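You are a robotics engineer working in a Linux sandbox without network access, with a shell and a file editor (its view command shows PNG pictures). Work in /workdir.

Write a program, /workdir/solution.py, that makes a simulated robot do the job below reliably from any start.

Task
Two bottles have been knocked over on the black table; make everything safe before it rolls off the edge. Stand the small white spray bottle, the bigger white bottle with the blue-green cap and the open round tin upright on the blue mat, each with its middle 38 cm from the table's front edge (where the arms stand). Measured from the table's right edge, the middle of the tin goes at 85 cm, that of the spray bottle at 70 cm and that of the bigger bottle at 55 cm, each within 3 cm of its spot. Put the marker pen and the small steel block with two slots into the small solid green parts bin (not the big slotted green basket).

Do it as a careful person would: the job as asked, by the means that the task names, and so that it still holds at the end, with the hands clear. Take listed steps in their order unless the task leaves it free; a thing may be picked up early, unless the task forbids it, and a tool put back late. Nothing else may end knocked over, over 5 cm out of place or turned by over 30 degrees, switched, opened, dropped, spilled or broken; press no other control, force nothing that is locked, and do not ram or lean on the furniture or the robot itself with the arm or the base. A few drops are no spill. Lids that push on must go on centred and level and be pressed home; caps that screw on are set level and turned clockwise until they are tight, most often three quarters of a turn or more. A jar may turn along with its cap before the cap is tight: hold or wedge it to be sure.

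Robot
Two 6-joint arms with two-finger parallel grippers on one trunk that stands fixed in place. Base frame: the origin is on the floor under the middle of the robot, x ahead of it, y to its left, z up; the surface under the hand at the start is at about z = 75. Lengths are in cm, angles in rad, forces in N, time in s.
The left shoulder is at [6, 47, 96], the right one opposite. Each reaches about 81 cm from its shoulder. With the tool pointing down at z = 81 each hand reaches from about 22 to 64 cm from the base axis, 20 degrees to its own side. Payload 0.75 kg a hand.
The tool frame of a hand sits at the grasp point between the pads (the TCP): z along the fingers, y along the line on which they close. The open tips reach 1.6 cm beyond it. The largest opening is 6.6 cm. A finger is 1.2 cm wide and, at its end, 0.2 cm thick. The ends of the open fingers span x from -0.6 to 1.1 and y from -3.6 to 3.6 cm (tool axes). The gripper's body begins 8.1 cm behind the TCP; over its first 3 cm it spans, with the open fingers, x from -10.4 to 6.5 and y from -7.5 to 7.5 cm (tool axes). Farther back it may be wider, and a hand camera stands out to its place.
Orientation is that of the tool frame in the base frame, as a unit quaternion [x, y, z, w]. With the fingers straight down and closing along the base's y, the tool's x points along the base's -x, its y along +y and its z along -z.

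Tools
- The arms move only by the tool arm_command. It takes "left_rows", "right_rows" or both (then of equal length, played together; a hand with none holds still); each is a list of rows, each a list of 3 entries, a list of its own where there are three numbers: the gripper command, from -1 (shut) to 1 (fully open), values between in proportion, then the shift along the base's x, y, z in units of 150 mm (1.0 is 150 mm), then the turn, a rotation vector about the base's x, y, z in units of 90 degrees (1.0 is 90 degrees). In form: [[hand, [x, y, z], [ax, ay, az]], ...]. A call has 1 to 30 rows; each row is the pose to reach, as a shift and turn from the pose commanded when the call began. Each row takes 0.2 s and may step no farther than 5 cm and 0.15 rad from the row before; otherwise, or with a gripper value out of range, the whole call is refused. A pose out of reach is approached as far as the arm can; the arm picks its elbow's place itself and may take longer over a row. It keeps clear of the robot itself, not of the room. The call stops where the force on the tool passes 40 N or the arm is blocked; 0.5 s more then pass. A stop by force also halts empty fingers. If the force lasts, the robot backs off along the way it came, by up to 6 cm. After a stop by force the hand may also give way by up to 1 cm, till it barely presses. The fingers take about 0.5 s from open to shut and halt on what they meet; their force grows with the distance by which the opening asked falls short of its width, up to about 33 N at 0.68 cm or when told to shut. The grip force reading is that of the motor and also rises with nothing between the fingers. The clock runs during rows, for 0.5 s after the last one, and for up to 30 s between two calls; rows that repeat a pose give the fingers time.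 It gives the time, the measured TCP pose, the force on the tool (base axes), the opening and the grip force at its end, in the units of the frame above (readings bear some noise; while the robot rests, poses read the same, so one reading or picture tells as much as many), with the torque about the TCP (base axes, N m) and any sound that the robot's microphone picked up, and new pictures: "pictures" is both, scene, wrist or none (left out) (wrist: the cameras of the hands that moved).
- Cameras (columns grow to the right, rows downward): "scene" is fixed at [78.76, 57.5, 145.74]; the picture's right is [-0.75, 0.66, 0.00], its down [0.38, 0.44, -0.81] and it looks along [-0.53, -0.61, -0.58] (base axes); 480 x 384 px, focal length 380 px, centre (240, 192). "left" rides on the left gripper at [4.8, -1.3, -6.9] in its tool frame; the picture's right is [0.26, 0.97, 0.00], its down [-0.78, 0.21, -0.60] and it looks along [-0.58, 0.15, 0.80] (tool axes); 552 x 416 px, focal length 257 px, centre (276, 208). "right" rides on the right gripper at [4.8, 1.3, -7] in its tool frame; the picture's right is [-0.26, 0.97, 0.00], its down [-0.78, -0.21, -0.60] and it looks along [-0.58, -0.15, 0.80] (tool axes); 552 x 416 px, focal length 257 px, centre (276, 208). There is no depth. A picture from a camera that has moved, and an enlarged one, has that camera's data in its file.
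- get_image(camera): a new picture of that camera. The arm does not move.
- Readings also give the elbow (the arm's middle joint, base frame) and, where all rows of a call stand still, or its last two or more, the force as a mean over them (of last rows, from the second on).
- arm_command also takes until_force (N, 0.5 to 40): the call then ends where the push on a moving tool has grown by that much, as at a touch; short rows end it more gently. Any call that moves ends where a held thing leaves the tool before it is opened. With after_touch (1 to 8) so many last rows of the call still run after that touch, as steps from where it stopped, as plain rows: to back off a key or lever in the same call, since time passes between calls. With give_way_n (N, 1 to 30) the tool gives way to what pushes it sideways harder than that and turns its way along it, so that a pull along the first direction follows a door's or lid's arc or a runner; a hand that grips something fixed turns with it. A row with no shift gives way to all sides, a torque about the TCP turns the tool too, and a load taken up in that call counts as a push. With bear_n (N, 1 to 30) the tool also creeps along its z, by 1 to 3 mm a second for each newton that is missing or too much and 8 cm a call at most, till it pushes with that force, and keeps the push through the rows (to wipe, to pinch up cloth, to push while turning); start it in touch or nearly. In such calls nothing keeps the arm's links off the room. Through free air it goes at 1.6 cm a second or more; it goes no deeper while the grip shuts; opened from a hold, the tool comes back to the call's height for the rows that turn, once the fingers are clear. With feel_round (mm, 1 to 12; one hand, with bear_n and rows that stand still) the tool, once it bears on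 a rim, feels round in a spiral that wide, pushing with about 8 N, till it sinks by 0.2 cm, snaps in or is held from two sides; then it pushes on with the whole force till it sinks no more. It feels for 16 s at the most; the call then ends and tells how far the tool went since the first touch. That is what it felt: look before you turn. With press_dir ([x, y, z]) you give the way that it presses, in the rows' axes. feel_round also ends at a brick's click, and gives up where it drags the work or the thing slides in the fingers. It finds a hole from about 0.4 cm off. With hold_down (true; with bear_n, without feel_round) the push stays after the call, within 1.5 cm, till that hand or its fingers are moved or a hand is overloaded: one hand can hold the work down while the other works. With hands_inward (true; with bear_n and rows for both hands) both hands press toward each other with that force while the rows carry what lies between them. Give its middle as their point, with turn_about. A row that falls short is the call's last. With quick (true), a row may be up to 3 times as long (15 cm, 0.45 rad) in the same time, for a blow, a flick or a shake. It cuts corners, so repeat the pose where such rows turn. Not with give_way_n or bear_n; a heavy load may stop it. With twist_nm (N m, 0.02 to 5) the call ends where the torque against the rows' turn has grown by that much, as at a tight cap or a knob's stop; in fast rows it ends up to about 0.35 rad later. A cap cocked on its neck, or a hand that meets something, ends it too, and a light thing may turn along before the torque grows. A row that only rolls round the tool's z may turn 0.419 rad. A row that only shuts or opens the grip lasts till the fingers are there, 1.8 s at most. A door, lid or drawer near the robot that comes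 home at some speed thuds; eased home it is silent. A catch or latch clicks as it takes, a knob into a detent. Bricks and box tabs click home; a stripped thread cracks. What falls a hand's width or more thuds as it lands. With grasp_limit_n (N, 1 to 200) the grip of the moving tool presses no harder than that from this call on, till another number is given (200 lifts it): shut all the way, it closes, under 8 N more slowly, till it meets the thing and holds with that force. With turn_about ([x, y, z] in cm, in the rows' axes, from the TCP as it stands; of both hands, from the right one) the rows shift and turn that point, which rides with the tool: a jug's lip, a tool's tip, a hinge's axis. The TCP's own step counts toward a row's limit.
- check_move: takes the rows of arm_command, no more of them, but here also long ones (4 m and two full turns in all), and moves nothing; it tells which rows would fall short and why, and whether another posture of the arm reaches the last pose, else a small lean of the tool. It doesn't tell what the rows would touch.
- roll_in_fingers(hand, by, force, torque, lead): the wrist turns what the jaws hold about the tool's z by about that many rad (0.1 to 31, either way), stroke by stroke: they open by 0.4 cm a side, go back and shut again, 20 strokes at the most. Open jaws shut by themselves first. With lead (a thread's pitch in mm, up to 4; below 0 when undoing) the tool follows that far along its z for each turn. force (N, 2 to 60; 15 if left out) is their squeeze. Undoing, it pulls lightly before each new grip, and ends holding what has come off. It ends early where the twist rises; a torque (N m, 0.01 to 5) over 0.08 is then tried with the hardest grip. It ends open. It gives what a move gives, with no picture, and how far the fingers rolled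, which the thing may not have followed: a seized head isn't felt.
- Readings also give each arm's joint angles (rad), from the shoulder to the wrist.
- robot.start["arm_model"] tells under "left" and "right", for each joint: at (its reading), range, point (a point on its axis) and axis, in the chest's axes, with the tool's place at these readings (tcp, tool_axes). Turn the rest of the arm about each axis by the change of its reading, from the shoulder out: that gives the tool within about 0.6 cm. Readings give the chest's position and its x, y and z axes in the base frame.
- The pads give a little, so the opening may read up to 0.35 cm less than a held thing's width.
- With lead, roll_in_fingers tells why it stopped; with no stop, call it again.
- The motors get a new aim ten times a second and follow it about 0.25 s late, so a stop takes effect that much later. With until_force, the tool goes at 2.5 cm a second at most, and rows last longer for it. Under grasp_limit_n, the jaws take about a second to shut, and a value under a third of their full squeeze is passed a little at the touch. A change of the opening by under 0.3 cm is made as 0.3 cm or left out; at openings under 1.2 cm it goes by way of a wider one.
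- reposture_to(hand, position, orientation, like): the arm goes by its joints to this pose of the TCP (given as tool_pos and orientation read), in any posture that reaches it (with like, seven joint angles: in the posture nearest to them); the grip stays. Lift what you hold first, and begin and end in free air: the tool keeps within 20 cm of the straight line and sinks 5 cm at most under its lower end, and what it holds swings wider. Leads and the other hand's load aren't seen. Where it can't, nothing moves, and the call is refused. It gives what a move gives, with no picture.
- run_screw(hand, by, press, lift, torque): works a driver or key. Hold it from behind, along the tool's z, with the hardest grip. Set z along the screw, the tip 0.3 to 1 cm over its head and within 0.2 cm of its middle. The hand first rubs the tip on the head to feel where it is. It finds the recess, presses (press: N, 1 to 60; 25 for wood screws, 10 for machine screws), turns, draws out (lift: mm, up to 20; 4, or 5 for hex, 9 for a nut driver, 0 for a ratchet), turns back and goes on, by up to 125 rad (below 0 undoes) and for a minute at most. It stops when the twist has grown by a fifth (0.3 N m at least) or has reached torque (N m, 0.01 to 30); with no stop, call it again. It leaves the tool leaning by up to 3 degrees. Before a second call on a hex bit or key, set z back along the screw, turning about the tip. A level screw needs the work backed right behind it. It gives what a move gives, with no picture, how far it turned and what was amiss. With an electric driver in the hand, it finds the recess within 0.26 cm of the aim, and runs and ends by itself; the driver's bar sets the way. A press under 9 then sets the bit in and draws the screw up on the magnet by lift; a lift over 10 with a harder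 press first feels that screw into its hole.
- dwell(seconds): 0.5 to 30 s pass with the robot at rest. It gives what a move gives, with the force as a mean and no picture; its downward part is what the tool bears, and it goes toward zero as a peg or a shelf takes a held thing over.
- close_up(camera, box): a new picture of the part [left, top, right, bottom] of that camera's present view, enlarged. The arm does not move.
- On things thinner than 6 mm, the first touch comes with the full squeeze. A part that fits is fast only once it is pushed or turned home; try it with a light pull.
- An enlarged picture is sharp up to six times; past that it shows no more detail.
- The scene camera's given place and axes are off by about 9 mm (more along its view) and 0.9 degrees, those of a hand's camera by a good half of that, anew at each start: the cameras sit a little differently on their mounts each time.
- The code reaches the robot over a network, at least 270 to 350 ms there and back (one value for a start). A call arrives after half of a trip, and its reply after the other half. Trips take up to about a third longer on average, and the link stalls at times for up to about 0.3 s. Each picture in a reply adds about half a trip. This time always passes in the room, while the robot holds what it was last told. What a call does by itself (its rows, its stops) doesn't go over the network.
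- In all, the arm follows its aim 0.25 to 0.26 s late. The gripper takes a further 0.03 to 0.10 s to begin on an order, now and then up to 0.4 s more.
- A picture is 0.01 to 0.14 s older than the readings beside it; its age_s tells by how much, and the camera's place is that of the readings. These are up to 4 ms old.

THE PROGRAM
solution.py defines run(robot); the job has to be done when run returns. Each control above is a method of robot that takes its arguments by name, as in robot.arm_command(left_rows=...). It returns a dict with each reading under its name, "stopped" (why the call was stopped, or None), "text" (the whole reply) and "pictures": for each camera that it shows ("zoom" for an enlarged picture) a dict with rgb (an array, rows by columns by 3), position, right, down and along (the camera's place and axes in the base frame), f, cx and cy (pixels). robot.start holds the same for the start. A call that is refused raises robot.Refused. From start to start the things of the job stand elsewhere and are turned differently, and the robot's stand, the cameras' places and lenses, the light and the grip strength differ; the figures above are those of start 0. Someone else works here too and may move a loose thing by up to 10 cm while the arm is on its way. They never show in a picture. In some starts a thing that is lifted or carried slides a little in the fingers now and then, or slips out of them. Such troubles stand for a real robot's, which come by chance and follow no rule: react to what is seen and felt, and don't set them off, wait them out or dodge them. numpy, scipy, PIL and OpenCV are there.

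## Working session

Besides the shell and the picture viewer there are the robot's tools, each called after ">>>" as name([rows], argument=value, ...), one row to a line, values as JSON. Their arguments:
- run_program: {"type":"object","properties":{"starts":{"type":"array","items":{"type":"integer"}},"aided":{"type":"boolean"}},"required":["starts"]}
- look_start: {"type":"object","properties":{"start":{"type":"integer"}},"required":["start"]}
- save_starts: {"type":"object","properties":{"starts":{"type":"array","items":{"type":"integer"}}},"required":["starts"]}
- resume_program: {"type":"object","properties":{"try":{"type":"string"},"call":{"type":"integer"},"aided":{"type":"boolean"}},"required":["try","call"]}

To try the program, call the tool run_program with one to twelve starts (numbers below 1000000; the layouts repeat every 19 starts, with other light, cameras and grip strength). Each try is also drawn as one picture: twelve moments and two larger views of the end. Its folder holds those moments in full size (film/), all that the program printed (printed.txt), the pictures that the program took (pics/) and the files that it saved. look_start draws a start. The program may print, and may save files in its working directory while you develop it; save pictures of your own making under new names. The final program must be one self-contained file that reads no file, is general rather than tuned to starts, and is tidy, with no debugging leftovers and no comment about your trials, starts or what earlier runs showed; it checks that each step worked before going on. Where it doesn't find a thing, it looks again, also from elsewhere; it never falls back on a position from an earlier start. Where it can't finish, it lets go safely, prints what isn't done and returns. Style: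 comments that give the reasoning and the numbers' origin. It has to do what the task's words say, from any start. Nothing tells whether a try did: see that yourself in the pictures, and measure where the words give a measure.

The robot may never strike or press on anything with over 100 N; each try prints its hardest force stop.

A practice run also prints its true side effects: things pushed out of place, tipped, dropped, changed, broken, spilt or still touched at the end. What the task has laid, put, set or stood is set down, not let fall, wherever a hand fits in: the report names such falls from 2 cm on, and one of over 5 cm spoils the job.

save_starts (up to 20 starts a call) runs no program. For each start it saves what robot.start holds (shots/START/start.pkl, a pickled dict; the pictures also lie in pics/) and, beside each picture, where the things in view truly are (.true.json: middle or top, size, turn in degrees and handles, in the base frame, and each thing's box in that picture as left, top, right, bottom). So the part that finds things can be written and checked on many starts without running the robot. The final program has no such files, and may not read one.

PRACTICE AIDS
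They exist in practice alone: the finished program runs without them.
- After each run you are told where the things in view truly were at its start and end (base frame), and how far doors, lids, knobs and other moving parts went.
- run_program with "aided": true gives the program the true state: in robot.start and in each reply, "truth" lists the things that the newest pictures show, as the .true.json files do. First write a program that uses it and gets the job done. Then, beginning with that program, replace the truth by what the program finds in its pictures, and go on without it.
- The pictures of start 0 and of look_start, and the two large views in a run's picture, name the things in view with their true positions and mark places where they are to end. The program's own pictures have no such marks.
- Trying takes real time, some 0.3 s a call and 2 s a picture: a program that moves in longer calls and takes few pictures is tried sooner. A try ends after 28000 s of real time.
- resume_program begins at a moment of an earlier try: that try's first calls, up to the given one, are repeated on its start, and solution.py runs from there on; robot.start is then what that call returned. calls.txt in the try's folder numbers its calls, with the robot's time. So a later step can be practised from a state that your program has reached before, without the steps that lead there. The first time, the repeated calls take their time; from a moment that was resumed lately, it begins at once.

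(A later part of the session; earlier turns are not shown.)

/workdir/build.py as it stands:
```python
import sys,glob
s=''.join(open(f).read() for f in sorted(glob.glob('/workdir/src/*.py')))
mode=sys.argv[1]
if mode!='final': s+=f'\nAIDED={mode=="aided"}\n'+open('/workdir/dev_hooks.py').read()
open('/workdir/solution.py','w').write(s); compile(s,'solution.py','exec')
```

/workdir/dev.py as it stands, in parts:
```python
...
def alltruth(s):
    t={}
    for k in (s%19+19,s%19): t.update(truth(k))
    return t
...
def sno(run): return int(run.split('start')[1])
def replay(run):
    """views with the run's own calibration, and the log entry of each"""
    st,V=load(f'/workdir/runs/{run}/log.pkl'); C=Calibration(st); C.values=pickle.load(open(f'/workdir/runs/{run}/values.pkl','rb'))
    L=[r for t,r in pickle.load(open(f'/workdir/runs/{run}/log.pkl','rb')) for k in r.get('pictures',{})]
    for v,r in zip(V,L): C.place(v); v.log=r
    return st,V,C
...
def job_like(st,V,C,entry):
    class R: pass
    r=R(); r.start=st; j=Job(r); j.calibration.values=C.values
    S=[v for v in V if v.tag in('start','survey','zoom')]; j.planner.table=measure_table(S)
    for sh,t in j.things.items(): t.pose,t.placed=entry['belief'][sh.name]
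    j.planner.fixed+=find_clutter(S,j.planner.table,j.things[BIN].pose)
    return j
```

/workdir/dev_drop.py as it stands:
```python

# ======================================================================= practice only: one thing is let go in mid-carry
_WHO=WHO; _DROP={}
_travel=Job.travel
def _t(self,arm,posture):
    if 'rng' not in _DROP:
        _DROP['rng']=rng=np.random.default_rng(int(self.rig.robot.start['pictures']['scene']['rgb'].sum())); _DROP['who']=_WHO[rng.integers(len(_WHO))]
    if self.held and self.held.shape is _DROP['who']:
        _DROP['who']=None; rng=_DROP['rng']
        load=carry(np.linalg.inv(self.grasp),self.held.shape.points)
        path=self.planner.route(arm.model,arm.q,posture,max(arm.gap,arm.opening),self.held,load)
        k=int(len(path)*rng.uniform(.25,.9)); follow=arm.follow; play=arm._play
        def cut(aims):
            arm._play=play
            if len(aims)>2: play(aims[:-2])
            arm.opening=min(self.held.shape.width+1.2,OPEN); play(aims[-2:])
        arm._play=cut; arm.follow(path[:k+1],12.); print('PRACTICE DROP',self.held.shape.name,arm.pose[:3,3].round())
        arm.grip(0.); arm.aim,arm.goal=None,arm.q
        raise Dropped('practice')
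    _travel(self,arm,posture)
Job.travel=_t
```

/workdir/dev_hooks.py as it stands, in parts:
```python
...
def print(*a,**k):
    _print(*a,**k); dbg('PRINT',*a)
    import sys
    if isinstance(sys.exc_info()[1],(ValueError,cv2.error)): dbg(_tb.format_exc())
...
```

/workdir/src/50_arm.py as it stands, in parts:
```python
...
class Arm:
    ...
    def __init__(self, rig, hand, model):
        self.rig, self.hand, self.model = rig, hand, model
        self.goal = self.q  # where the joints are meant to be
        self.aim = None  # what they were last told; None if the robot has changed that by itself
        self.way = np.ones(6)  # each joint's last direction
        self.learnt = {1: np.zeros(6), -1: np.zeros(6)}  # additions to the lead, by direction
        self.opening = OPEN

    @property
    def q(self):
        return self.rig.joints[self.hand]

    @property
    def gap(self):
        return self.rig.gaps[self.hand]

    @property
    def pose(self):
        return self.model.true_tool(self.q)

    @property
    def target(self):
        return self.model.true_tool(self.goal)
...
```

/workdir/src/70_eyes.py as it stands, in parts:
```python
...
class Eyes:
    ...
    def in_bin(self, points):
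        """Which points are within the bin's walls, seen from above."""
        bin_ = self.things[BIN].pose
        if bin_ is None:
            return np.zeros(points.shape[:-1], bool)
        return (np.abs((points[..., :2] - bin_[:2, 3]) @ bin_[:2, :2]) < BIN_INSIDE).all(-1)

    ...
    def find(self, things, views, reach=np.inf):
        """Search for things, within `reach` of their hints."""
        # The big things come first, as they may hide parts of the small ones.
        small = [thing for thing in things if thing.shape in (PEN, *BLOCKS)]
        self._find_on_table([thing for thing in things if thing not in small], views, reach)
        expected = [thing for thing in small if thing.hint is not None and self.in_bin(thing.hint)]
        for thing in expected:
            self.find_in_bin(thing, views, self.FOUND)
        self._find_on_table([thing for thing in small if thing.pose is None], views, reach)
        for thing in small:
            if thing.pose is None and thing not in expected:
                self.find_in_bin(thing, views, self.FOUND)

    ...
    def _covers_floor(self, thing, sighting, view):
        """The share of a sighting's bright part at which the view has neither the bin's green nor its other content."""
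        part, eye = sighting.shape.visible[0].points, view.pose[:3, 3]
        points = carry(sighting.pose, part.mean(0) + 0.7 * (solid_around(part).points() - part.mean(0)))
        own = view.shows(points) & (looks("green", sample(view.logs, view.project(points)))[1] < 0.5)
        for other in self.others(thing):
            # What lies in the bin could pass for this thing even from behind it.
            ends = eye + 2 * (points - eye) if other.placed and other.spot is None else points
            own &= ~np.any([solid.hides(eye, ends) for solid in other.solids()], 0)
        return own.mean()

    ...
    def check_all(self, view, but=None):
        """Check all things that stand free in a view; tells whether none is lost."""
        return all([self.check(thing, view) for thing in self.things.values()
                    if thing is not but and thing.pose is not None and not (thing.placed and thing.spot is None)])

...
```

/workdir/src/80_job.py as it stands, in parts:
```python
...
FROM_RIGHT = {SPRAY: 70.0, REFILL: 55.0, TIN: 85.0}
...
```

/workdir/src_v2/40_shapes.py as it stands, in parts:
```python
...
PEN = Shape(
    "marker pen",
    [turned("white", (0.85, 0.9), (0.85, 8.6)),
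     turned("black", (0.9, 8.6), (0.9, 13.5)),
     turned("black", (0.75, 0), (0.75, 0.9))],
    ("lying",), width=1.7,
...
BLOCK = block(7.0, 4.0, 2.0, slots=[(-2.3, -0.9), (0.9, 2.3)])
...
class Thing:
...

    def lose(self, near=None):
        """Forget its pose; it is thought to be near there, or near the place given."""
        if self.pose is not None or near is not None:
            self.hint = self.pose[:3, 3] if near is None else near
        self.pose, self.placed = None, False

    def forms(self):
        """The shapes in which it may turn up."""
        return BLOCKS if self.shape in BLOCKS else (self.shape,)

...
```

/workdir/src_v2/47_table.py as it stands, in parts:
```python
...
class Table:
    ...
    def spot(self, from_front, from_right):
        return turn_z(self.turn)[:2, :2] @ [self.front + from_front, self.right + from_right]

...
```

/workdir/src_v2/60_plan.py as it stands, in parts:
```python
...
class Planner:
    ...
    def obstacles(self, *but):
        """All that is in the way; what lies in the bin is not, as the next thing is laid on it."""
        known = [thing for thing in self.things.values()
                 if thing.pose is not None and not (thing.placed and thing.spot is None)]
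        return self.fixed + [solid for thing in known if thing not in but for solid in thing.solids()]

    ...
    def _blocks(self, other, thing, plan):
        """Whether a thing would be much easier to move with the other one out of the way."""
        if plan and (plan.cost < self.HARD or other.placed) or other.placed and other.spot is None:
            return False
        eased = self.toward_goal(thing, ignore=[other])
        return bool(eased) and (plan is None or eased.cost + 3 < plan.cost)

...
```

View /workdir/view/t35.png

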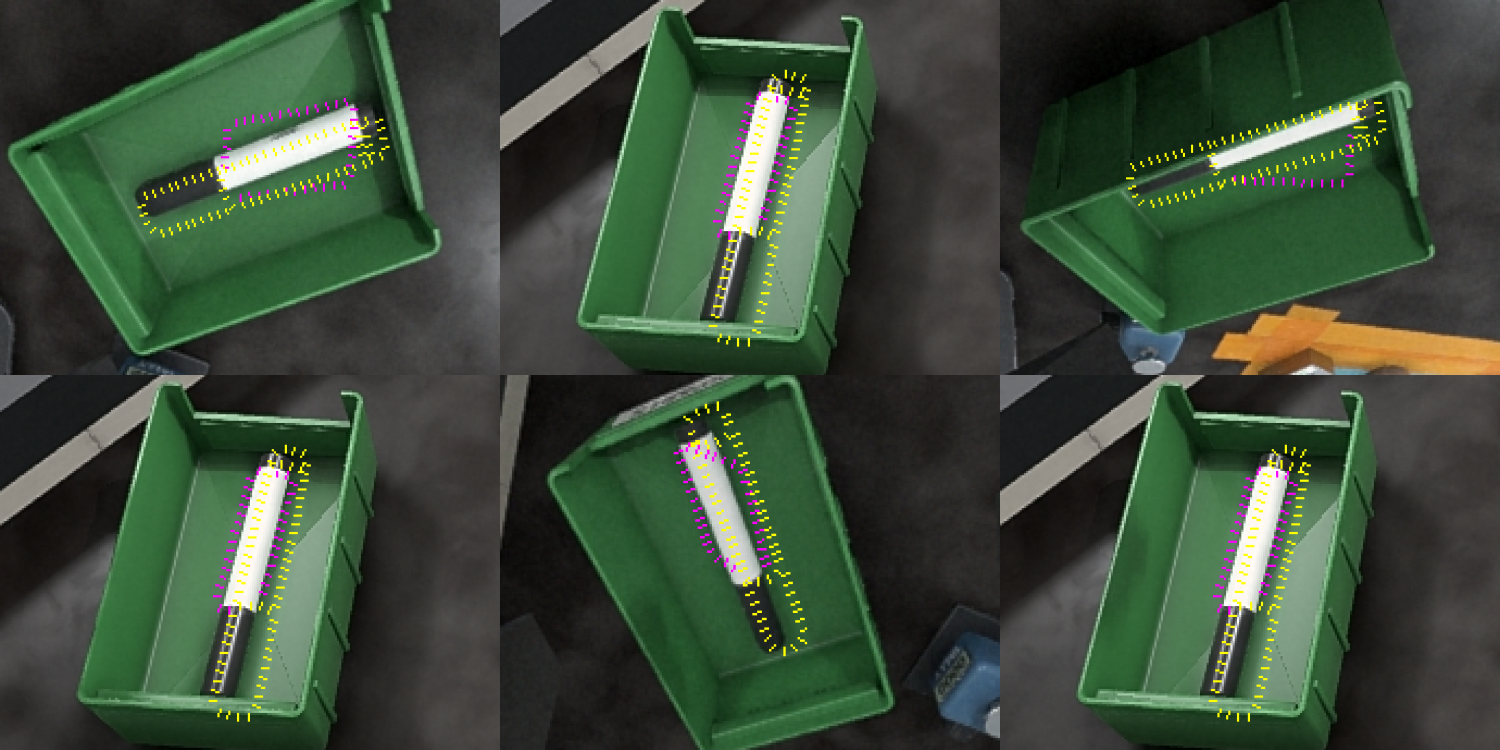

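```bash
cd /workdir && python - <<'E'
def sub(f,a,b):
    s=open(f).read(); assert s.count(a)==1,(f,a,s.count(a)); open(f,'w').write(s.replace(a,b))
sub('src/70_eyes.py','''        expected = [thing for thing in small if thing.hint is not None and self.in_bin(thing.hint)]
        for thing in expected:
''','''        # What lies in the bin already may have been jolted, and at its new place it could pass for the lost thing.
        stowed = [thing for thing in self.things.values() if small and thing.stowed]
        expected = [thing for thing in small if thing.hint is not None and self.in_bin(thing.hint)]
        for thing in stowed + expected:
''')
sub('src/70_eyes.py',"if other.placed and other.spot is None else points","if other.stowed else points")
sub('src/70_eyes.py',"and not (thing.placed and thing.spot is None)])","and not thing.stowed])")
sub('src/60_plan.py','''        known = [thing for thing in self.things.values()
                 if thing.pose is not None and not (thing.placed and thing.spot is None)]
''','''        known = [thing for thing in self.things.values() if thing.pose is not None and not thing.stowed]
''')
sub('src/60_plan.py',"or other.placed and other.spot is None:","or other.stowed:")
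sub('src/40_shapes.py','''    def lose(self, near=None):
''','''    @property
    def stowed(self):
        """Whether it lies in the bin."""
        return self.placed and self.spot is None

    def lose(self, near=None):
''')
E
cat > t35.py <<'E'
from dev import *
run='027_start315'; st,V,C=replay(run)
for W in (V[73:77],V[73:79]):
    j=job_like(st,V,C,W[-1].log)
    for sh,dy in FROM_RIGHT.items(): j.things[sh].spot=j.planner.table.spot(38,dy)
    t=j.things[BLOCK]; t.lose(np.array([32,-27,89.])); j.eyes.find([t],W,22.); print(t.forms().index(t.shape),t.pose,j.things[PEN].pose[:3,3])
E
python t35.py; grep -n "" runs/027_start315/calls.txt | sed -n 205,229p
```

```text
0 None [ 30.4  -32.53  76.28]
0 None [ 30.37 -32.52  76.27]
205:205 347.0 s arm_command
206:206 347.3 s get_image
207:207 349.0 s arm_command
208:208 349.4 s get_image
209:209 351.0 s arm_command
210:210 352.5 s arm_command
211:211 355.9 s arm_command
212:212 357.1 s arm_command
213:213 358.8 s arm_command
214:214 359.8 s reposture_to
215:215 361.2 s arm_command
216:216 363.7 s arm_command
217:217 364.0 s close_up
218:218 365.5 s arm_command
219:219 366.9 s arm_command
220:220 367.3 s get_image
221:221 367.8 s close_up
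222:222 370.6 s arm_command
223:223 370.9 s get_image
224:224 371.4 s close_up
225:225 379.0 s arm_command
226:226 379.3 s get_image
227:227 379.8 s close_up
228:228 387.8 s arm_command
229:229 388.1 s close_up
```

```bash
cd /workdir && python build.py dev && sed 's/_WHO=WHO/_WHO=(TIN,PEN,BLOCK)/' dev_drop.py >> solution.py
```

```text
(no output)
```

>>> run_program(starts=[315,316,317,318,319,320,321,322])

```text
start 315: the program ran to its end; ended at 405 s after 249 calls; force stops 0; side effects: none; picture: runs/028_start315/film.png
truly, at the start (base frame, cm): white spray bottle middle [37.0, 5.4, 80.4], turned -90.0 degrees; blue mat top [59.0, 5.0, 75.0], turned -90.0 degrees; refill bottle middle [39.0, -13.2, 82.9], turned -90.0 degrees; cream tin middle [30.3, 32.1, 78.3], turned 45.0 degrees; gauge block middle [26.8, -9.2, 76.0], turned -14.0 degrees; green spare bin middle [31.4, -31.9, 78.7], turned -139.0 degrees; marker pen middle [37.3, 15.7, 75.9], turned -111.0 degrees; refill cap middle [39.0, -13.2, 90.4], turned -90.0 degrees; spray button middle [37.0, 5.4, 87.8], slid to -0.0 (shut 0.0, open 0.5); spray head middle [37.0, 5.4, 81.3], turned -90.0 degrees; counter key middle [47.9, -34.0, 80.8], slid to -0.0 (shut 0.0, open 0.6)
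truly, at the end (base frame, cm): white spray bottle middle [56.2, 8.7, 80.4], turned -60.0 degrees; blue mat top [59.0, 5.0, 75.0], turned -90.0 degrees; refill bottle middle [56.1, -6.1, 82.9], turned -153.0 degrees; cream tin middle [56.0, 23.7, 78.3], turned 34.0 degrees; gauge block middle [31.8, -30.1, 77.7], turned 41.0 degrees; green spare bin middle [31.5, -31.9, 78.7], turned -139.0 degrees; marker pen middle [31.2, -31.8, 76.3], turned -49.0 degrees; parts scale tare button middle [46.4, -57.3, 76.9], slid to -0.0 (shut 0.0, open 0.2); parts scale middle [55.0, -51.8, 75.9], turned -90.0 degrees; counter key middle [47.9, -34.0, 80.8], slid to -0.0 (shut 0.0, open 0.6); reset knob middle [47.7, -36.9, 78.0], turned to -0.0 degrees (shut 0.0, open 360.0)
truly, parts that move: spray button slides from 0 (shut) to 5 (open) mm: -0 at the start, -0 to -0 on the way, -0 at the end; counter key slides from 0 (shut) to 6 (open) mm: -0 at the start, -0 to -0 on the way, -0 at the end; parts scale tare button slides from 0 (shut) to 2 (open) mm: -0 at the start, -0 to -0 on the way, -0 at the end; reset knob turns from 0 (shut) to 360 (open) degrees: -0 at the start, -0 to -0 on the way, -0 at the end
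PRACTICE DROP tin [50. 26. 85.]
Trouble: practice.
All five things are in their places.

start 316: the program ran to its end; ended at 473 s after 271 calls; force stops 0; side effects: none; picture: runs/028_start316/film.png
truly, at the start (base frame, cm): white spray bottle middle [42.0, 0.4, 80.4], turned -90.0 degrees; blue mat top [64.0, 0.0, 75.0], turned -90.0 degrees; refill bottle middle [44.0, -18.2, 82.9], turned -90.0 degrees; cream tin middle [37.5, 12.8, 78.3], turned 118.0 degrees; gauge block middle [50.8, -6.2, 76.0], turned -83.0 degrees; green spare bin middle [33.6, -29.9, 78.7], turned 178.0 degrees; marker pen middle [43.6, 5.0, 75.9], turned -175.0 degrees; refill cap middle [44.0, -18.2, 90.4], turned -90.0 degrees; spray button middle [42.0, 0.4, 87.8], slid to -0.0 (shut 0.0, open 0.5); spray head middle [42.0, 0.4, 81.3], turned -90.0 degrees; counter key middle [52.9, -39.0, 80.8], slid to -0.0 (shut 0.0, open 0.6)
truly, at the end (base frame, cm): white spray bottle middle [61.3, 3.7, 80.4], turned -105.0 degrees; blue mat top [64.0, 0.0, 75.0], turned -90.0 degrees; refill bottle middle [61.1, -10.9, 82.9], turned -119.0 degrees; cream tin middle [61.4, 19.0, 78.3], turned 141.0 degrees; gauge block middle [32.2, -28.7, 77.6], turned 178.0 degrees; green spare bin middle [33.5, -29.9, 78.7], turned 178.0 degrees; marker pen middle [33.8, -29.5, 76.3], turned -92.0 degrees; parts scale tare button middle [51.4, -62.3, 76.9], slid to -0.0 (shut 0.0, open 0.2)
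truly, parts that move: spray button slides from 0 (shut) to 5 (open) mm: -0 at the start, -0 to -0 on the way, -0 at the end; counter key slides from 0 (shut) to 6 (open) mm: -0 at the start, -0 to -0 on the way, -0 at the end; parts scale tare button slides from 0 (shut) to 2 (open) mm: -0 at the start, -0 to -0 on the way, -0 at the end; reset knob turns from 0 (shut) to 360 (open) degrees: -0 at the start, -0 to -0 on the way, -0 at the end
PRACTICE DROP tin [48. 12. 84.]
Trouble: practice.
All five things are in their places.

start 317: the program ran to its end; ended at 456 s after 273 calls; force stops 0; side effects: none; picture: runs/028_start317/film.png
truly, at the start (base frame, cm): white spray bottle middle [42.0, 30.6, 80.4], turned -89.0 degrees; blue mat top [64.0, 30.0, 75.0], turned -90.0 degrees; refill bottle middle [44.1, 11.7, 82.9], turned -90.0 degrees; cream tin middle [39.3, 53.9, 78.3], turned -62.0 degrees; gauge block middle [30.3, 13.5, 76.0], turned -148.0 degrees; green spare bin middle [29.8, -21.1, 78.7], turned -164.0 degrees; marker pen middle [39.3, 13.8, 75.9], turned -115.0 degrees; spray button middle [42.0, 30.6, 87.8], slid to -0.0 (shut 0.0, open 0.5); spray head middle [42.0, 30.6, 81.3], turned -89.0 degrees; refill cap middle [44.1, 11.7, 90.4], turned -90.0 degrees
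truly, at the end (base frame, cm): white spray bottle middle [61.4, 33.4, 80.4], turned -59.0 degrees; blue mat top [64.0, 30.0, 75.0], turned -90.0 degrees; refill bottle middle [60.9, 18.6, 82.9], turned -60.0 degrees; cream tin middle [61.2, 48.6, 78.3], turned -87.0 degrees; gauge block middle [28.5, -21.0, 77.6], turned -167.0 degrees; green spare bin middle [29.9, -21.2, 78.7], turned -164.0 degrees; marker pen middle [30.1, -20.7, 76.3], turned -76.0 degrees
truly, parts that move: spray button slides from 0 (shut) to 5 (open) mm: -0 at the start, -0 to -0 on the way, -0 at the end; counter key slides from 0 (shut) to 6 (open) mm: -0 at the start, -0 to -0 on the way, -0 at the end; reset knob turns from 0 (shut) to 360 (open) degrees: -0 at the start, -0 to -0 on the way, -0 at the end; parts scale tare button slides from 0 (shut) to 2 (open) mm: -0 at the start, -0 to -0 on the way, -0 at the end
PRACTICE DROP tin [49. 51. 94.]
Trouble: practice.
All five things are in their places.

start 318: the program ran to its end; ended at 395 s after 238 calls; force stops 0; side effects: none; picture: runs/028_start318/film.png
truly, at the start (base frame, cm): white spray bottle middle [42.0, 5.4, 80.4], turned -90.0 degrees; blue mat top [64.0, 5.0, 75.0], turned -90.0 degrees; refill bottle middle [44.0, -13.2, 82.9], turned -90.0 degrees; cream tin middle [38.0, 30.0, 78.3], turned -118.0 degrees; gauge block middle [44.5, -24.0, 76.0], turned 115.0 degrees; green spare bin middle [31.2, -43.9, 78.7], turned -64.0 degrees; marker pen middle [42.2, 14.4, 75.9], turned -165.0 degrees; refill cap middle [44.0, -13.2, 90.4], turned -90.0 degrees; spray button middle [42.0, 5.4, 87.8], slid to -0.0 (shut 0.0, open 0.5); spray head middle [42.0, 5.4, 81.3], turned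 -90.0 degrees
truly, at the end (base frame, cm): white spray bottle middle [61.2, 8.5, 80.4], turned -31.0 degrees; blue mat top [64.0, 5.0, 75.0], turned -90.0 degrees; refill bottle middle [61.3, -7.1, 82.9], turned -120.0 degrees; cream tin middle [61.2, 23.4, 78.3], turned 0.0 degrees; gauge block middle [30.9, -42.3, 77.8], turned 115.0 degrees; green spare bin middle [31.0, -43.8, 78.7], turned -65.0 degrees; marker pen middle [30.6, -44.0, 76.4], turned 25.0 degrees; parts scale tare button middle [51.4, -57.3, 76.9], slid to -0.0 (shut 0.0, open 0.2)
truly, parts that move: spray button slides from 0 (shut) to 5 (open) mm: -0 at the start, -0 to -0 on the way, -0 at the end; parts scale tare button slides from 0 (shut) to 2 (open) mm: -0 at the start, -0 to -0 on the way, -0 at the end; counter key slides from 0 (shut) to 6 (open) mm: -0 at the start, -0 to -0 on the way, -0 at the end; reset knob turns from 0 (shut) to 360 (open) degrees: -0 at the start, -0 to -0 on the way, -0 at the end
PRACTICE DROP tin [45. 24. 85.]
Trouble: practice.
All five things are in their places.

start 319: the program ran to its end; ended at 365 s after 219 calls; force stops 0; side effects: none; picture: runs/028_start319/film.png
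truly, at the start (base frame, cm): white spray bottle middle [42.0, 0.4, 80.4], turned -90.0 degrees; blue mat top [64.0, 0.0, 75.0], turned -90.0 degrees; refill bottle middle [44.0, -18.2, 82.9], turned -90.0 degrees; cream tin middle [36.7, 10.9, 78.3], turned 96.0 degrees; gauge block middle [31.1, -20.7, 76.0], turned -143.0 degrees; green spare bin middle [35.7, -42.1, 78.7], turned 80.0 degrees; marker pen middle [41.0, -9.0, 75.9], turned -120.0 degrees; refill cap middle [44.0, -18.2, 90.4], turned -90.0 degrees; spray button middle [42.0, 0.4, 87.8], slid to -0.0 (shut 0.0, open 0.5); spray head middle [42.0, 0.4, 81.3], turned -90.0 degrees; counter key middle [52.9, -39.0, 80.8], slid to -0.0 (shut 0.0, open 0.6)
truly, at the end (base frame, cm): white spray bottle middle [61.2, 3.7, 80.4], turned -49.0 degrees; blue mat top [64.0, 0.0, 75.0], turned -90.0 degrees; refill bottle middle [61.0, -11.2, 82.9], turned -150.0 degrees; cream tin middle [61.3, 18.7, 78.3], turned 112.0 degrees; gauge block middle [36.7, -43.6, 77.5], turned -97.0 degrees; green spare bin middle [35.6, -42.4, 78.7], turned 80.0 degrees; marker pen middle [36.4, -41.4, 76.3], turned 173.0 degrees; parts scale tare button middle [51.4, -62.3, 76.9], slid to -0.0 (shut 0.0, open 0.2); counter key middle [52.9, -39.0, 80.8], slid to -0.0 (shut 0.0, open 0.6)
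truly, parts that move: spray button slides from 0 (shut) to 5 (open) mm: -0 at the start, -0 to -0 on the way, -0 at the end; counter key slides from 0 (shut) to 6 (open) mm: -0 at the start, -0 to -0 on the way, -0 at the end; parts scale tare button slides from 0 (shut) to 2 (open) mm: -0 at the start, -0 to -0 on the way, -0 at the end; reset knob turns from 0 (shut) to 360 (open) degrees: -0 at the start, -0 to -0 on the way, -0 at the end
PRACTICE DROP tin [43.  9. 84.]
Trouble: practice.
All five things are in their places.

start 320: the program ran to its end; ended at 386 s after 226 calls; force stops 0; side effects: none; picture: runs/028_start320/film.png
truly, at the start (base frame, cm): white spray bottle middle [37.2, 9.1, 77.1], turned -52.0 degrees; blue mat top [54.0, 5.0, 75.0], turned -90.0 degrees; refill bottle middle [34.0, -13.2, 82.9], turned -90.0 degrees; cream tin middle [28.1, 26.9, 78.3], turned -109.0 degrees; gauge block middle [41.4, -11.3, 76.0], turned -147.0 degrees; green spare bin middle [26.9, -36.0, 78.7], turned -9.0 degrees; marker pen middle [29.7, -0.5, 75.8], turned 134.0 degrees; refill cap middle [34.0, -13.2, 90.4], turned -90.0 degrees; counter key middle [42.9, -34.0, 80.8], slid to -0.0 (shut 0.0, open 0.6); spray head middle [38.0, 9.7, 77.1], turned -52.0 degrees; spray button middle [43.1, 13.7, 77.1], slid to -0.0 (shut 0.0, open 0.5); tally counter middle [42.5, -34.0, 77.3], turned -90.0 degrees; reset knob middle [42.7, -36.9, 78.0], turned to -0.0 degrees (shut 0.0, open 360.0); grey clip middle [57.6, -15.4, 75.2], turned -145.0 degrees
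truly, at the end (base frame, cm): white spray bottle middle [51.3, 8.9, 80.4], turned -90.0 degrees; blue mat top [54.0, 5.0, 75.0], turned -90.0 degrees; refill bottle middle [51.5, -5.9, 82.9], turned -90.0 degrees; cream tin middle [51.5, 23.7, 78.3], turned -100.0 degrees; gauge block middle [26.1, -35.3, 77.4], turned 171.0 degrees; green spare bin middle [27.3, -36.1, 78.7], turned -9.0 degrees; marker pen middle [28.4, -36.5, 76.2], turned 77.0 degrees; parts scale tare button middle [41.4, -57.3, 76.9], slid to -0.0 (shut 0.0, open 0.2); parts scale middle [50.0, -51.8, 75.9], turned -90.0 degrees; reset knob middle [42.7, -36.9, 78.0], turned to -0.0 degrees (shut 0.0, open 360.0); counter key middle [42.9, -34.0, 80.8], slid to -0.0 (shut 0.0, open 0.6); tally counter middle [42.5, -34.0, 77.3], turned -90.0 degrees
truly, parts that move: counter key slides from 0 (shut) to 6 (open) mm: -0 at the start, -0 to -0 on the way, -0 at the end; spray button slides from 0 (shut) to 5 (open) mm: -0 at the start, -0 to -0 on the way, -0 at the end; reset knob turns from 0 (shut) to 360 (open) degrees: -0 at the start, -0 to -0 on the way, -0 at the end; parts scale tare button slides from 0 (shut) to 2 (open) mm: -0 at the start, -0 to -0 on the way, -0 at the end
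PRACTICE DROP tin [39. 25. 85.]
Trouble: practice.
The tin is not where it was.
All five things are in their places.

start 321: the program ran to its end; ended at 452 s after 284 calls; force stops 0; side effects: none; picture: runs/028_start321/film.png
truly, at the start (base frame, cm): white spray bottle middle [37.0, 5.4, 80.4], turned -90.0 degrees; blue mat top [59.0, 5.0, 75.0], turned -90.0 degrees; refill bottle middle [39.0, -13.2, 82.9], turned -90.0 degrees; cream tin middle [29.4, 37.2, 78.3], turned -46.0 degrees; gauge block middle [34.1, -5.4, 76.0], turned -9.0 degrees; green spare bin middle [32.4, -33.3, 78.7], turned 37.0 degrees; marker pen middle [36.7, 16.7, 75.9], turned -71.0 degrees; refill cap middle [39.0, -13.2, 90.4], turned -90.0 degrees; spray button middle [37.0, 5.4, 87.8], slid to -0.0 (shut 0.0, open 0.5); spray head middle [37.0, 5.4, 81.3], turned -90.0 degrees; counter key middle [47.9, -34.0, 80.8], slid to -0.0 (shut 0.0, open 0.6)
truly, at the end (base frame, cm): white spray bottle middle [56.6, 8.5, 80.4], turned -60.0 degrees; blue mat top [59.0, 5.0, 75.0], turned -90.0 degrees; refill bottle middle [56.1, -6.5, 82.9], turned -152.0 degrees; cream tin middle [56.3, 23.5, 78.3], turned -55.0 degrees; gauge block middle [31.3, -34.1, 77.5], turned 36.0 degrees; green spare bin middle [32.4, -33.3, 78.7], turned 37.0 degrees; marker pen middle [33.2, -33.1, 76.2], turned -53.0 degrees; parts scale tare button middle [46.4, -57.3, 76.9], slid to -0.0 (shut 0.0, open 0.2); parts scale middle [55.0, -51.8, 75.9], turned -90.0 degrees; reset knob middle [47.7, -36.9, 78.0], turned to -0.0 degrees (shut 0.0, open 360.0); counter key middle [47.9, -34.0, 80.8], slid to -0.0 (shut 0.0, open 0.6)
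truly, parts that move: spray button slides from 0 (shut) to 5 (open) mm: -0 at the start, -0 to -0 on the way, -0 at the end; counter key slides from 0 (shut) to 6 (open) mm: -0 at the start, -0 to -0 on the way, -0 at the end; parts scale tare button slides from 0 (shut) to 2 (open) mm: -0 at the start, -0 to -0 on the way, -0 at the end; reset knob turns from 0 (shut) to 360 (open) degrees: -0 at the start, -0 to -0 on the way, -0 at the end
The tin is not where it was.
Trouble: the left hand is 2.2 cm off its way.
PRACTICE DROP marker pen [30.  8. 80.]
Trouble: practice.
All five things are in their places.

start 322: the program ran to its end; ended at 393 s after 233 calls; force stops 0; side effects: none; picture: runs/028_start322/film.png
truly, at the start (base frame, cm): white spray bottle middle [30.9, 9.2, 77.2], turned 171.0 degrees; blue mat top [54.0, 0.0, 75.0], turned -90.0 degrees; refill bottle middle [34.0, -18.2, 82.9], turned -90.0 degrees; cream tin middle [24.6, 10.0, 78.3], turned 110.0 degrees; gauge block middle [31.6, -7.0, 76.0], turned 65.0 degrees; green spare bin middle [28.3, -26.3, 78.7], turned 72.0 degrees; marker pen middle [32.0, -1.0, 75.8], turned 0.0 degrees; refill cap middle [34.0, -18.2, 90.4], turned -90.0 degrees; spray head middle [31.1, 10.1, 77.2], turned 171.0 degrees; spray button middle [32.1, 16.5, 77.2], slid to -0.0 (shut 0.0, open 0.5); counter key middle [42.9, -39.0, 80.8], slid to -0.0 (shut 0.0, open 0.6); tally counter middle [42.5, -39.0, 77.3], turned -90.0 degrees; reset knob middle [42.7, -41.9, 78.0], turned to -0.0 degrees (shut 0.0, open 360.0)
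truly, at the end (base frame, cm): white spray bottle middle [51.7, 3.7, 80.4], turned 100.0 degrees; blue mat top [54.0, 0.0, 75.0], turned -90.0 degrees; refill bottle middle [51.5, -11.1, 82.9], turned -106.0 degrees; cream tin middle [51.6, 18.6, 78.3], turned 134.0 degrees; gauge block middle [28.5, -24.9, 77.8], turned 72.0 degrees; green spare bin middle [28.3, -26.3, 78.7], turned 72.0 degrees; marker pen middle [28.7, -26.3, 76.3], turned -21.0 degrees; parts scale tare button middle [41.4, -62.3, 76.9], slid to -0.0 (shut 0.0, open 0.2); counter key middle [42.9, -39.0, 80.8], slid to -0.0 (shut 0.0, open 0.6); reset knob middle [42.7, -41.9, 78.0], turned to -0.0 degrees (shut 0.0, open 360.0); parts scale middle [50.0, -56.8, 75.9], turned -90.0 degrees; tally counter middle [42.5, -39.0, 77.3], turned -90.0 degrees
truly, parts that move: spray button slides from 0 (shut) to 5 (open) mm: -0 at the start, -0 to -0 on the way, -0 at the end; counter key slides from 0 (shut) to 6 (open) mm: -0 at the start, -0 to -0 on the way, -0 at the end; reset knob turns from 0 (shut) to 360 (open) degrees: -0 at the start, -0 to -0 on the way, -0 at the end; parts scale tare button slides from 0 (shut) to 2 (open) mm: -0 at the start, -0 to -0 on the way, -0 at the end
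The steel block is not where it was.
PRACTICE DROP steel block [ 27. -11.  89.]
Trouble: practice.
All five things are in their places.
```

```bash
cd /workdir && grep -B6 -A48 "tin is not where" runs/028_start321/dbg.txt | cut -c1-160 | sed 's/ L \[.*//' 
```

```text
 200.3     fit  steel block left 0.68/35 [-0.12  0.08  0.  ] 0 deg
 202.4       l 3 at [26.17 37.23 87.1 ] miss [ 0.14 -0.04  0.1 ] gap 2.54 F [1.1, -2.1, 8.4] cmd [-0.03  0.07 -0.13] way -+++--
 202.4   PIC 41 approach ['left']
 202.4     fit  tin left 0.06/78 [0.13 0.26 0.  ] 0 deg
 202.4   PIC 42 check ['zoom']
 202.4     fit  tin scene 0.15/97 [ 1.2  -0.56 -0.  ] 0 deg
 202.4 PRINT The tin is not where it was.
 204.8       l 3 at [26.2  37.21 90.13] miss [ 0.05 -0.01  0.03] gap 2.54 F [1.6, 1.3, -11.9] cmd [ 0.55 -0.31  0.89] way +---+-
 204.8   PIC 43 watch ['zoom']
 204.8     fit  parts bin scene 0.74/194 [-0.18 -0.1  -0.  ] 1 deg
 204.8     fit  spray bottle scene 0.72/49 [-0.31  0.16 -0.  ] 0 deg
 204.8     fit  bigger bottle scene 0.63/66 [-0.26 -0.42 -0.  ] 0 deg
 204.8     fit  marker pen scene 0.68/43 [-0.05  0.02  0.  ] 0 deg
 204.8     fit  steel block scene 0.82/42 [ 0.02 -0.01  0.  ] 0 deg
 207.8       l 7 at [ 28.82  42.28 102.18] miss [-0.06  0.06  0.18] gap 2.54 F [-9.9, 1.7, -7.3] cmd [ 0.42 -0.04  0.39] way -+-++-
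 210.1       l 2 at [ 28.84  42.31 102.24] miss [-0.04  0.08  0.24] gap 6.53 F [-1.9, -0.2, -0.9] cmd [ 0.39 -0.07  0.33] way -+-++-
 210.1   PIC 44 locate ['left']
 210.1   PIC 45 locate ['zoom']
 212.8       l 5 at [ 20.83  43.7  100.01] miss [ 0.18  0.05 -0.02] gap 6.53 F [7.5, 1.5, 7.7] cmd [-0.11  0.02  0.17] way --++-+
 212.8   PIC 46 locate ['left']
 212.8   PIC 47 locate ['zoom']
 212.8     search tin 4 0.84/393[24.1 38.2 78.3] 0.40/99[50.3 29.7 78.6] 0.28/106[51.4 28.1 78.6]
 212.8 NOTE tin 6.6 [24.13 38.22 78.3 ] upright placed False [56.4  23.72]
 212.8 MOVE tin [24.13 38.22 78.3 ] upright left cost 0.8 t0 open 2.5 stop None
 219.2       l 17 at [21.84 40.62 90.11] miss [ 0.18 -0.08  0.11] gap 6.53 F [1.0, 2.0, 9.6] cmd [-0.1   0.05 -0.16] way +++--+
 220.7       l 2 at [21.75 40.6  89.94] miss [ 0.09 -0.1  -0.06] gap 2.54 F [-1.6, 2.0, 6.2] cmd [-0.01  0.07  0.01] way +++--+
 220.7   PIC 48 approach ['left']
 220.7     fit  tin left 0.78/84 [-0.25 -0.13  0.  ] 0 deg
 222.6       l 3 at [21.45 40.63 87.16] miss [0.04 0.07 0.16] gap 2.54 F [1.5, 0.4, 9.1] cmd [ 0.03 -0.1  -0.21] way +++--+
 222.6   PIC 49 approach ['left']
 222.6     fit  tin left 0.77/79 [-0.03  0.01  0.  ] 0 deg
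 224.6       l 3 at [21.51 40.52 84.11] miss [ 0.13 -0.05  0.11] gap 2.54 F [1.3, -0.1, 9.8] cmd [-0.07  0.01 -0.15] way +++--+
 224.6   PIC 50 approach ['left']
 224.6     fit  tin left 0.79/76 [-0.04  0.    0.  ] 0 deg
 226.4 TEXT arm_command ["left hand out of reach, approached as far as the arm can: row 2 (row 2: the arm would meet the robot's body; short by 1.1 cm and 0.0 r
 226.4       l 3 at [21.45 40.5  83.23] miss [ 0.1  -0.08  2.23] gap 2.54 F [2.1, 2.3, 9.0] cmd [-0.05 -0.01 -2.25] way +++--+
 226.4 PRINT Trouble: the left hand is 2.2 cm off its way.
 227.5 ANCHOR
 229.9       l 8 at [21.46 40.53 92.15] miss [ 0.07  0.04 -0.09] gap 2.54 F [1.2, -2.5, -11.7] cmd [ 0.33 -0.21  0.74] way +---++
 229.9   PIC 51 watch ['zoom']
 229.9     fit  parts bin scene 0.75/194 [-0.18 -0.1  -0.  ] 1 deg
 229.9     fit  spray bottle scene 0.72/49 [-0.31  0.15 -0.  ] 0 deg
 229.9     fit  bigger bottle scene 0.62/66 [-0.26 -0.42 -0.  ] 0 deg
 229.9     fit  marker pen scene 0.66/43 [-0.07  0.03  0.  ] 1 deg
 229.9     fit  steel block scene 0.82/42 [ 0.02 -0.01  0.  ] 0 deg
 232.6       l 6 at [ 19.54  35.39 101.91] miss [-0.1   0.04 -0.09] gap 2.54 F [-6.2, 5.7, -9.1] cmd [ 0.21 -0.29  0.51] way ++-+++
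 234.8       l 2 at [ 19.5   35.31 102.03] miss [-0.14 -0.04  0.03] gap 6.53 F [0.3, 0.0, 0.1] cmd [ 0.25 -0.21  0.39] way ++-+++
 234.8   PIC 52 locate ['left']
 234.8   PIC 53 locate ['zoom']
 237.8       l 5 at [ 13.18  40.64 100.02] miss [ 0.02  0.01 -0.01] gap 6.53 F [6.5, -4.5, 7.0] cmd [-0.05  0.11  0.02] way +-+-+-
 237.8   PIC 54 locate ['left']
 237.8   PIC 55 locate ['zoom']
 237.8     search tin 4 0.80/377[24.1 38.2 78.3] 0.19/96[19.7 57.8 78.7] 0.18/137[46.5 31.4 78.7]
 237.8 NOTE tin 6.6 [24.1  38.17 78.3 ] upright placed False [56.4  23.72]
 237.8 MOVE tin [24.1  38.17 78.3 ] upright left cost 0.9 t0 open 2.5 stop None
```

```bash
cd /workdir && cat src/10_kin.py | sed -n 1,60p; cat src/15_body.py | head -50; cat > t36.py <<'E'
from dev import *
for run in ('028_start317','026_start312','028_start322','028_start320'):
    st,V,C=replay(run); j=job_like(st,V,C,V[-1].log); mat=np.array(alltruth(sno(run))['blue mat']['top'])
    print(run,[(s.pose[:3,3]-s.half-mat,s.pose[:3,3]+s.half-mat) for s in j.planner.fixed[1:]])
E
python t36.py
```

```text
# -------------------------------------------------------------------------------- kinematics
JOINTS = [0, 1, 3, 4, 5, 6]  # the third of the seven readings is a fixed dummy


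class Kinematics:
    """One arm: waist, shoulder, elbow and a wrist whose three axes meet.

    The motors' readings are not the links' true angles. `errors` holds what the calibration
    finds: six zero offsets and, for each joint, how far it gives under the arm's own weight.
    """

    LEVERS = np.array([55.0, 55.0, 45.0, 20.0, 22.0, 11.0])  # about how far the hand goes for each rad

    def __init__(self, start, hand):
        model = start["arm_model"][hand]
        _, shoulder, _, elbow, _, wrist, _ = np.array(model["point"])
        self.mirror = MIRROR[hand]
        self.shoulder = shoulder + start["chest position"]
        self.upper, self.fore = length(elbow - shoulder), length(wrist - elbow)
        self.hand = length(np.array(model["tcp"]) - wrist)
        # The upper arm is cranked: it leans forward by this much at a shoulder reading of zero.
        lean = np.arctan2((elbow - shoulder) @ turn_z(self.mirror * model["at"][0])[:, 0],
                          (elbow - shoulder)[2])
        self.crank = lean - model["at"][1]
        self.low, self.high = np.array(model["range"])[JOINTS].T
        self.errors = np.zeros(12)

    def chain(self, q):
        """Elbow, wrist and tool pose, and the six joint axes, for link angles q (..., 6)."""
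        waist = turn_z(self.mirror * q[..., 0])
        elbow = self.shoulder + self.upper * (waist @ turn_y(q[..., 1] + self.crank))[..., 2]
        fore = waist @ turn_y(q[..., 1] + q[..., 2])
        wrist = elbow + self.fore * fore[..., 2]
        rolled = fore @ turn_z(self.mirror * q[..., 3])
        tool = rolled @ turn_y(q[..., 4]) @ turn_z(self.mirror * q[..., 5])
        axes = (self.mirror * waist[..., 2], waist[..., 1], waist[..., 1],
                self.mirror * fore[..., 2], rolled[..., 1], self.mirror * tool[..., 2])
        return elbow, wrist, frame(tool, wrist + self.hand * tool[..., 2]), axes

    def tool(self, q):
        return self.chain(q)[2]

    def reach(self, q):
        """How far out from the shoulder the middle of the hand is."""
        _, wrist, tool, _ = self.chain(q)
        return length(((wrist + tool[..., :3, 3]) / 2 - self.shoulder)[..., :2])

    def slack(self, q):
        """True link angles less the motors' readings."""
        elbow, wrist, tool, axes = self.chain(q)
        # The hand's weight is taken to hang midway along it, a little toward its bracket.
        weight = (wrist + tool[..., :3, 3]) / 2 - tool[..., :3, 0]
        pivots = (self.shoulder, self.shoulder, elbow, wrist, wrist, wrist)
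        levers = [np.sum(axis * np.cross(weight - pivot, -UP), -1)
                  for axis, pivot in zip(axes, pivots)]
        return self.errors[:6] + self.errors[6:] * np.stack(levers, -1)

    def true_tool(self, q):
        """Where the tool really is when the motors read q."""
        return self.tool(q + self.slack(q))
# --------------------------------------------------------------------------- the robot's body
# Sizes are from the robot's description and from scaled pictures of the gripper (tool frame).
OPEN = 6.6
FINGER_TIP = 1.56  # how far the tips reach beyond the TCP


def taper(first, second):
    """Corners (2 x 2 x 2) of the solid between two rectangles (x from, to, y from, to, z)."""
    return np.array([[[(end[i], end[2 + j], end[4]) for end in (first, second)]
                      for j in (0, 1)] for i in (0, 1)], float)


def cuboid(x, y, z):
    return taper((*x, *y, z[0]), (*x, *y, z[1]))


def skin(corners, spacing):
    """Points all over such a solid's faces, at most `spacing` apart."""
    counts = [int(np.ceil(length(np.diff(corners, axis=k)).max() / spacing)) + 1 for k in range(3)]
    shares = np.stack(np.meshgrid(*[np.linspace(0, 1, n) for n in counts]), -1).reshape(-1, 3)
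    shares = shares[((shares == 0) | (shares == 1)).any(1)]
    weights = np.stack([1 - shares, shares], -1)
    return np.einsum("ni,nj,nk,ijkc->nc", weights[:, 0], weights[:, 1], weights[:, 2], corners)


def fingers(gap):
    """Each finger as a wedge and the root that joins it to the rail."""
    inner = gap / 2
    tip = (-0.3, 1.0, inner, inner + 0.3, FINGER_TIP)
    root = (-2.4, 2.7, inner + 0.4, inner + 2.95)
    one = [taper(tip, (*root, -5.5)), taper((*root, -5.5), (*root, -7.6))]
    return one + [solid * [1, -1, 1] for solid in one]


PALM = [cuboid((-1.9, 2.4), (-7.6, 7.6), (-7.6, -10.4)),  # rail of the fingers
        cuboid((-11.3, -3.0), (-2.6, 2.6), (-9.8, -14.2)),  # bracket
        cuboid((-3.5, 6.7), (-2.6, 2.6), (-10.0, -13.5)),  # motor and camera holder
        cuboid((-3.8, 3.8), (-3.8, 3.8), (-13.5, -23.0)),  # wrist
        cuboid((4.4, 6.7), (-2.5, 2.5), (-7.3, -10.0))]  # camera
LINK_RADIUS = 4.0
PLATE = cuboid((-20.0, 17.6), (-60.8, 60.8), (78.3, 83.3))  # both arms stand on it


def link_points(start, end, radius=LINK_RADIUS):
    """Points whose hull covers an arm's link."""
    around = np.array(list(itertools.product((-1, 0, 1), repeat=3)), float)
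    around *= radius / np.maximum(length(around), 1)[:, None]
    return (np.linspace(start, end, 6)[:, None] + around).reshape(-1, 3)


028_start317 [(array([-9.8, 26.7,  0. ]), array([18.8, 69.3, 11.5])), (array([-15.3, -42.3,   0. ]), array([ -7.7, -34.7,   7. ]))]
026_start312 [(array([-8.3, 27.2,  0. ]), array([23.8, 67.3, 11.5])), (array([-15.3, -42.8,   0. ]), array([ -7.7, -33.7,   7. ]))]
028_start322 [(array([-6.8, 25.7,  0. ]), array([24.8, 64.3, 11.5])), (array([-15.8, -43.3,   0. ]), array([ -7.7, -35.7,   7. ]))]
028_start320 [(array([-7.8, 26.2,  0. ]), array([24.3, 64.8, 11.5])), (array([-15.3, -42.8,   0. ]), array([ -7.7, -35.2,   7. ]))]
```

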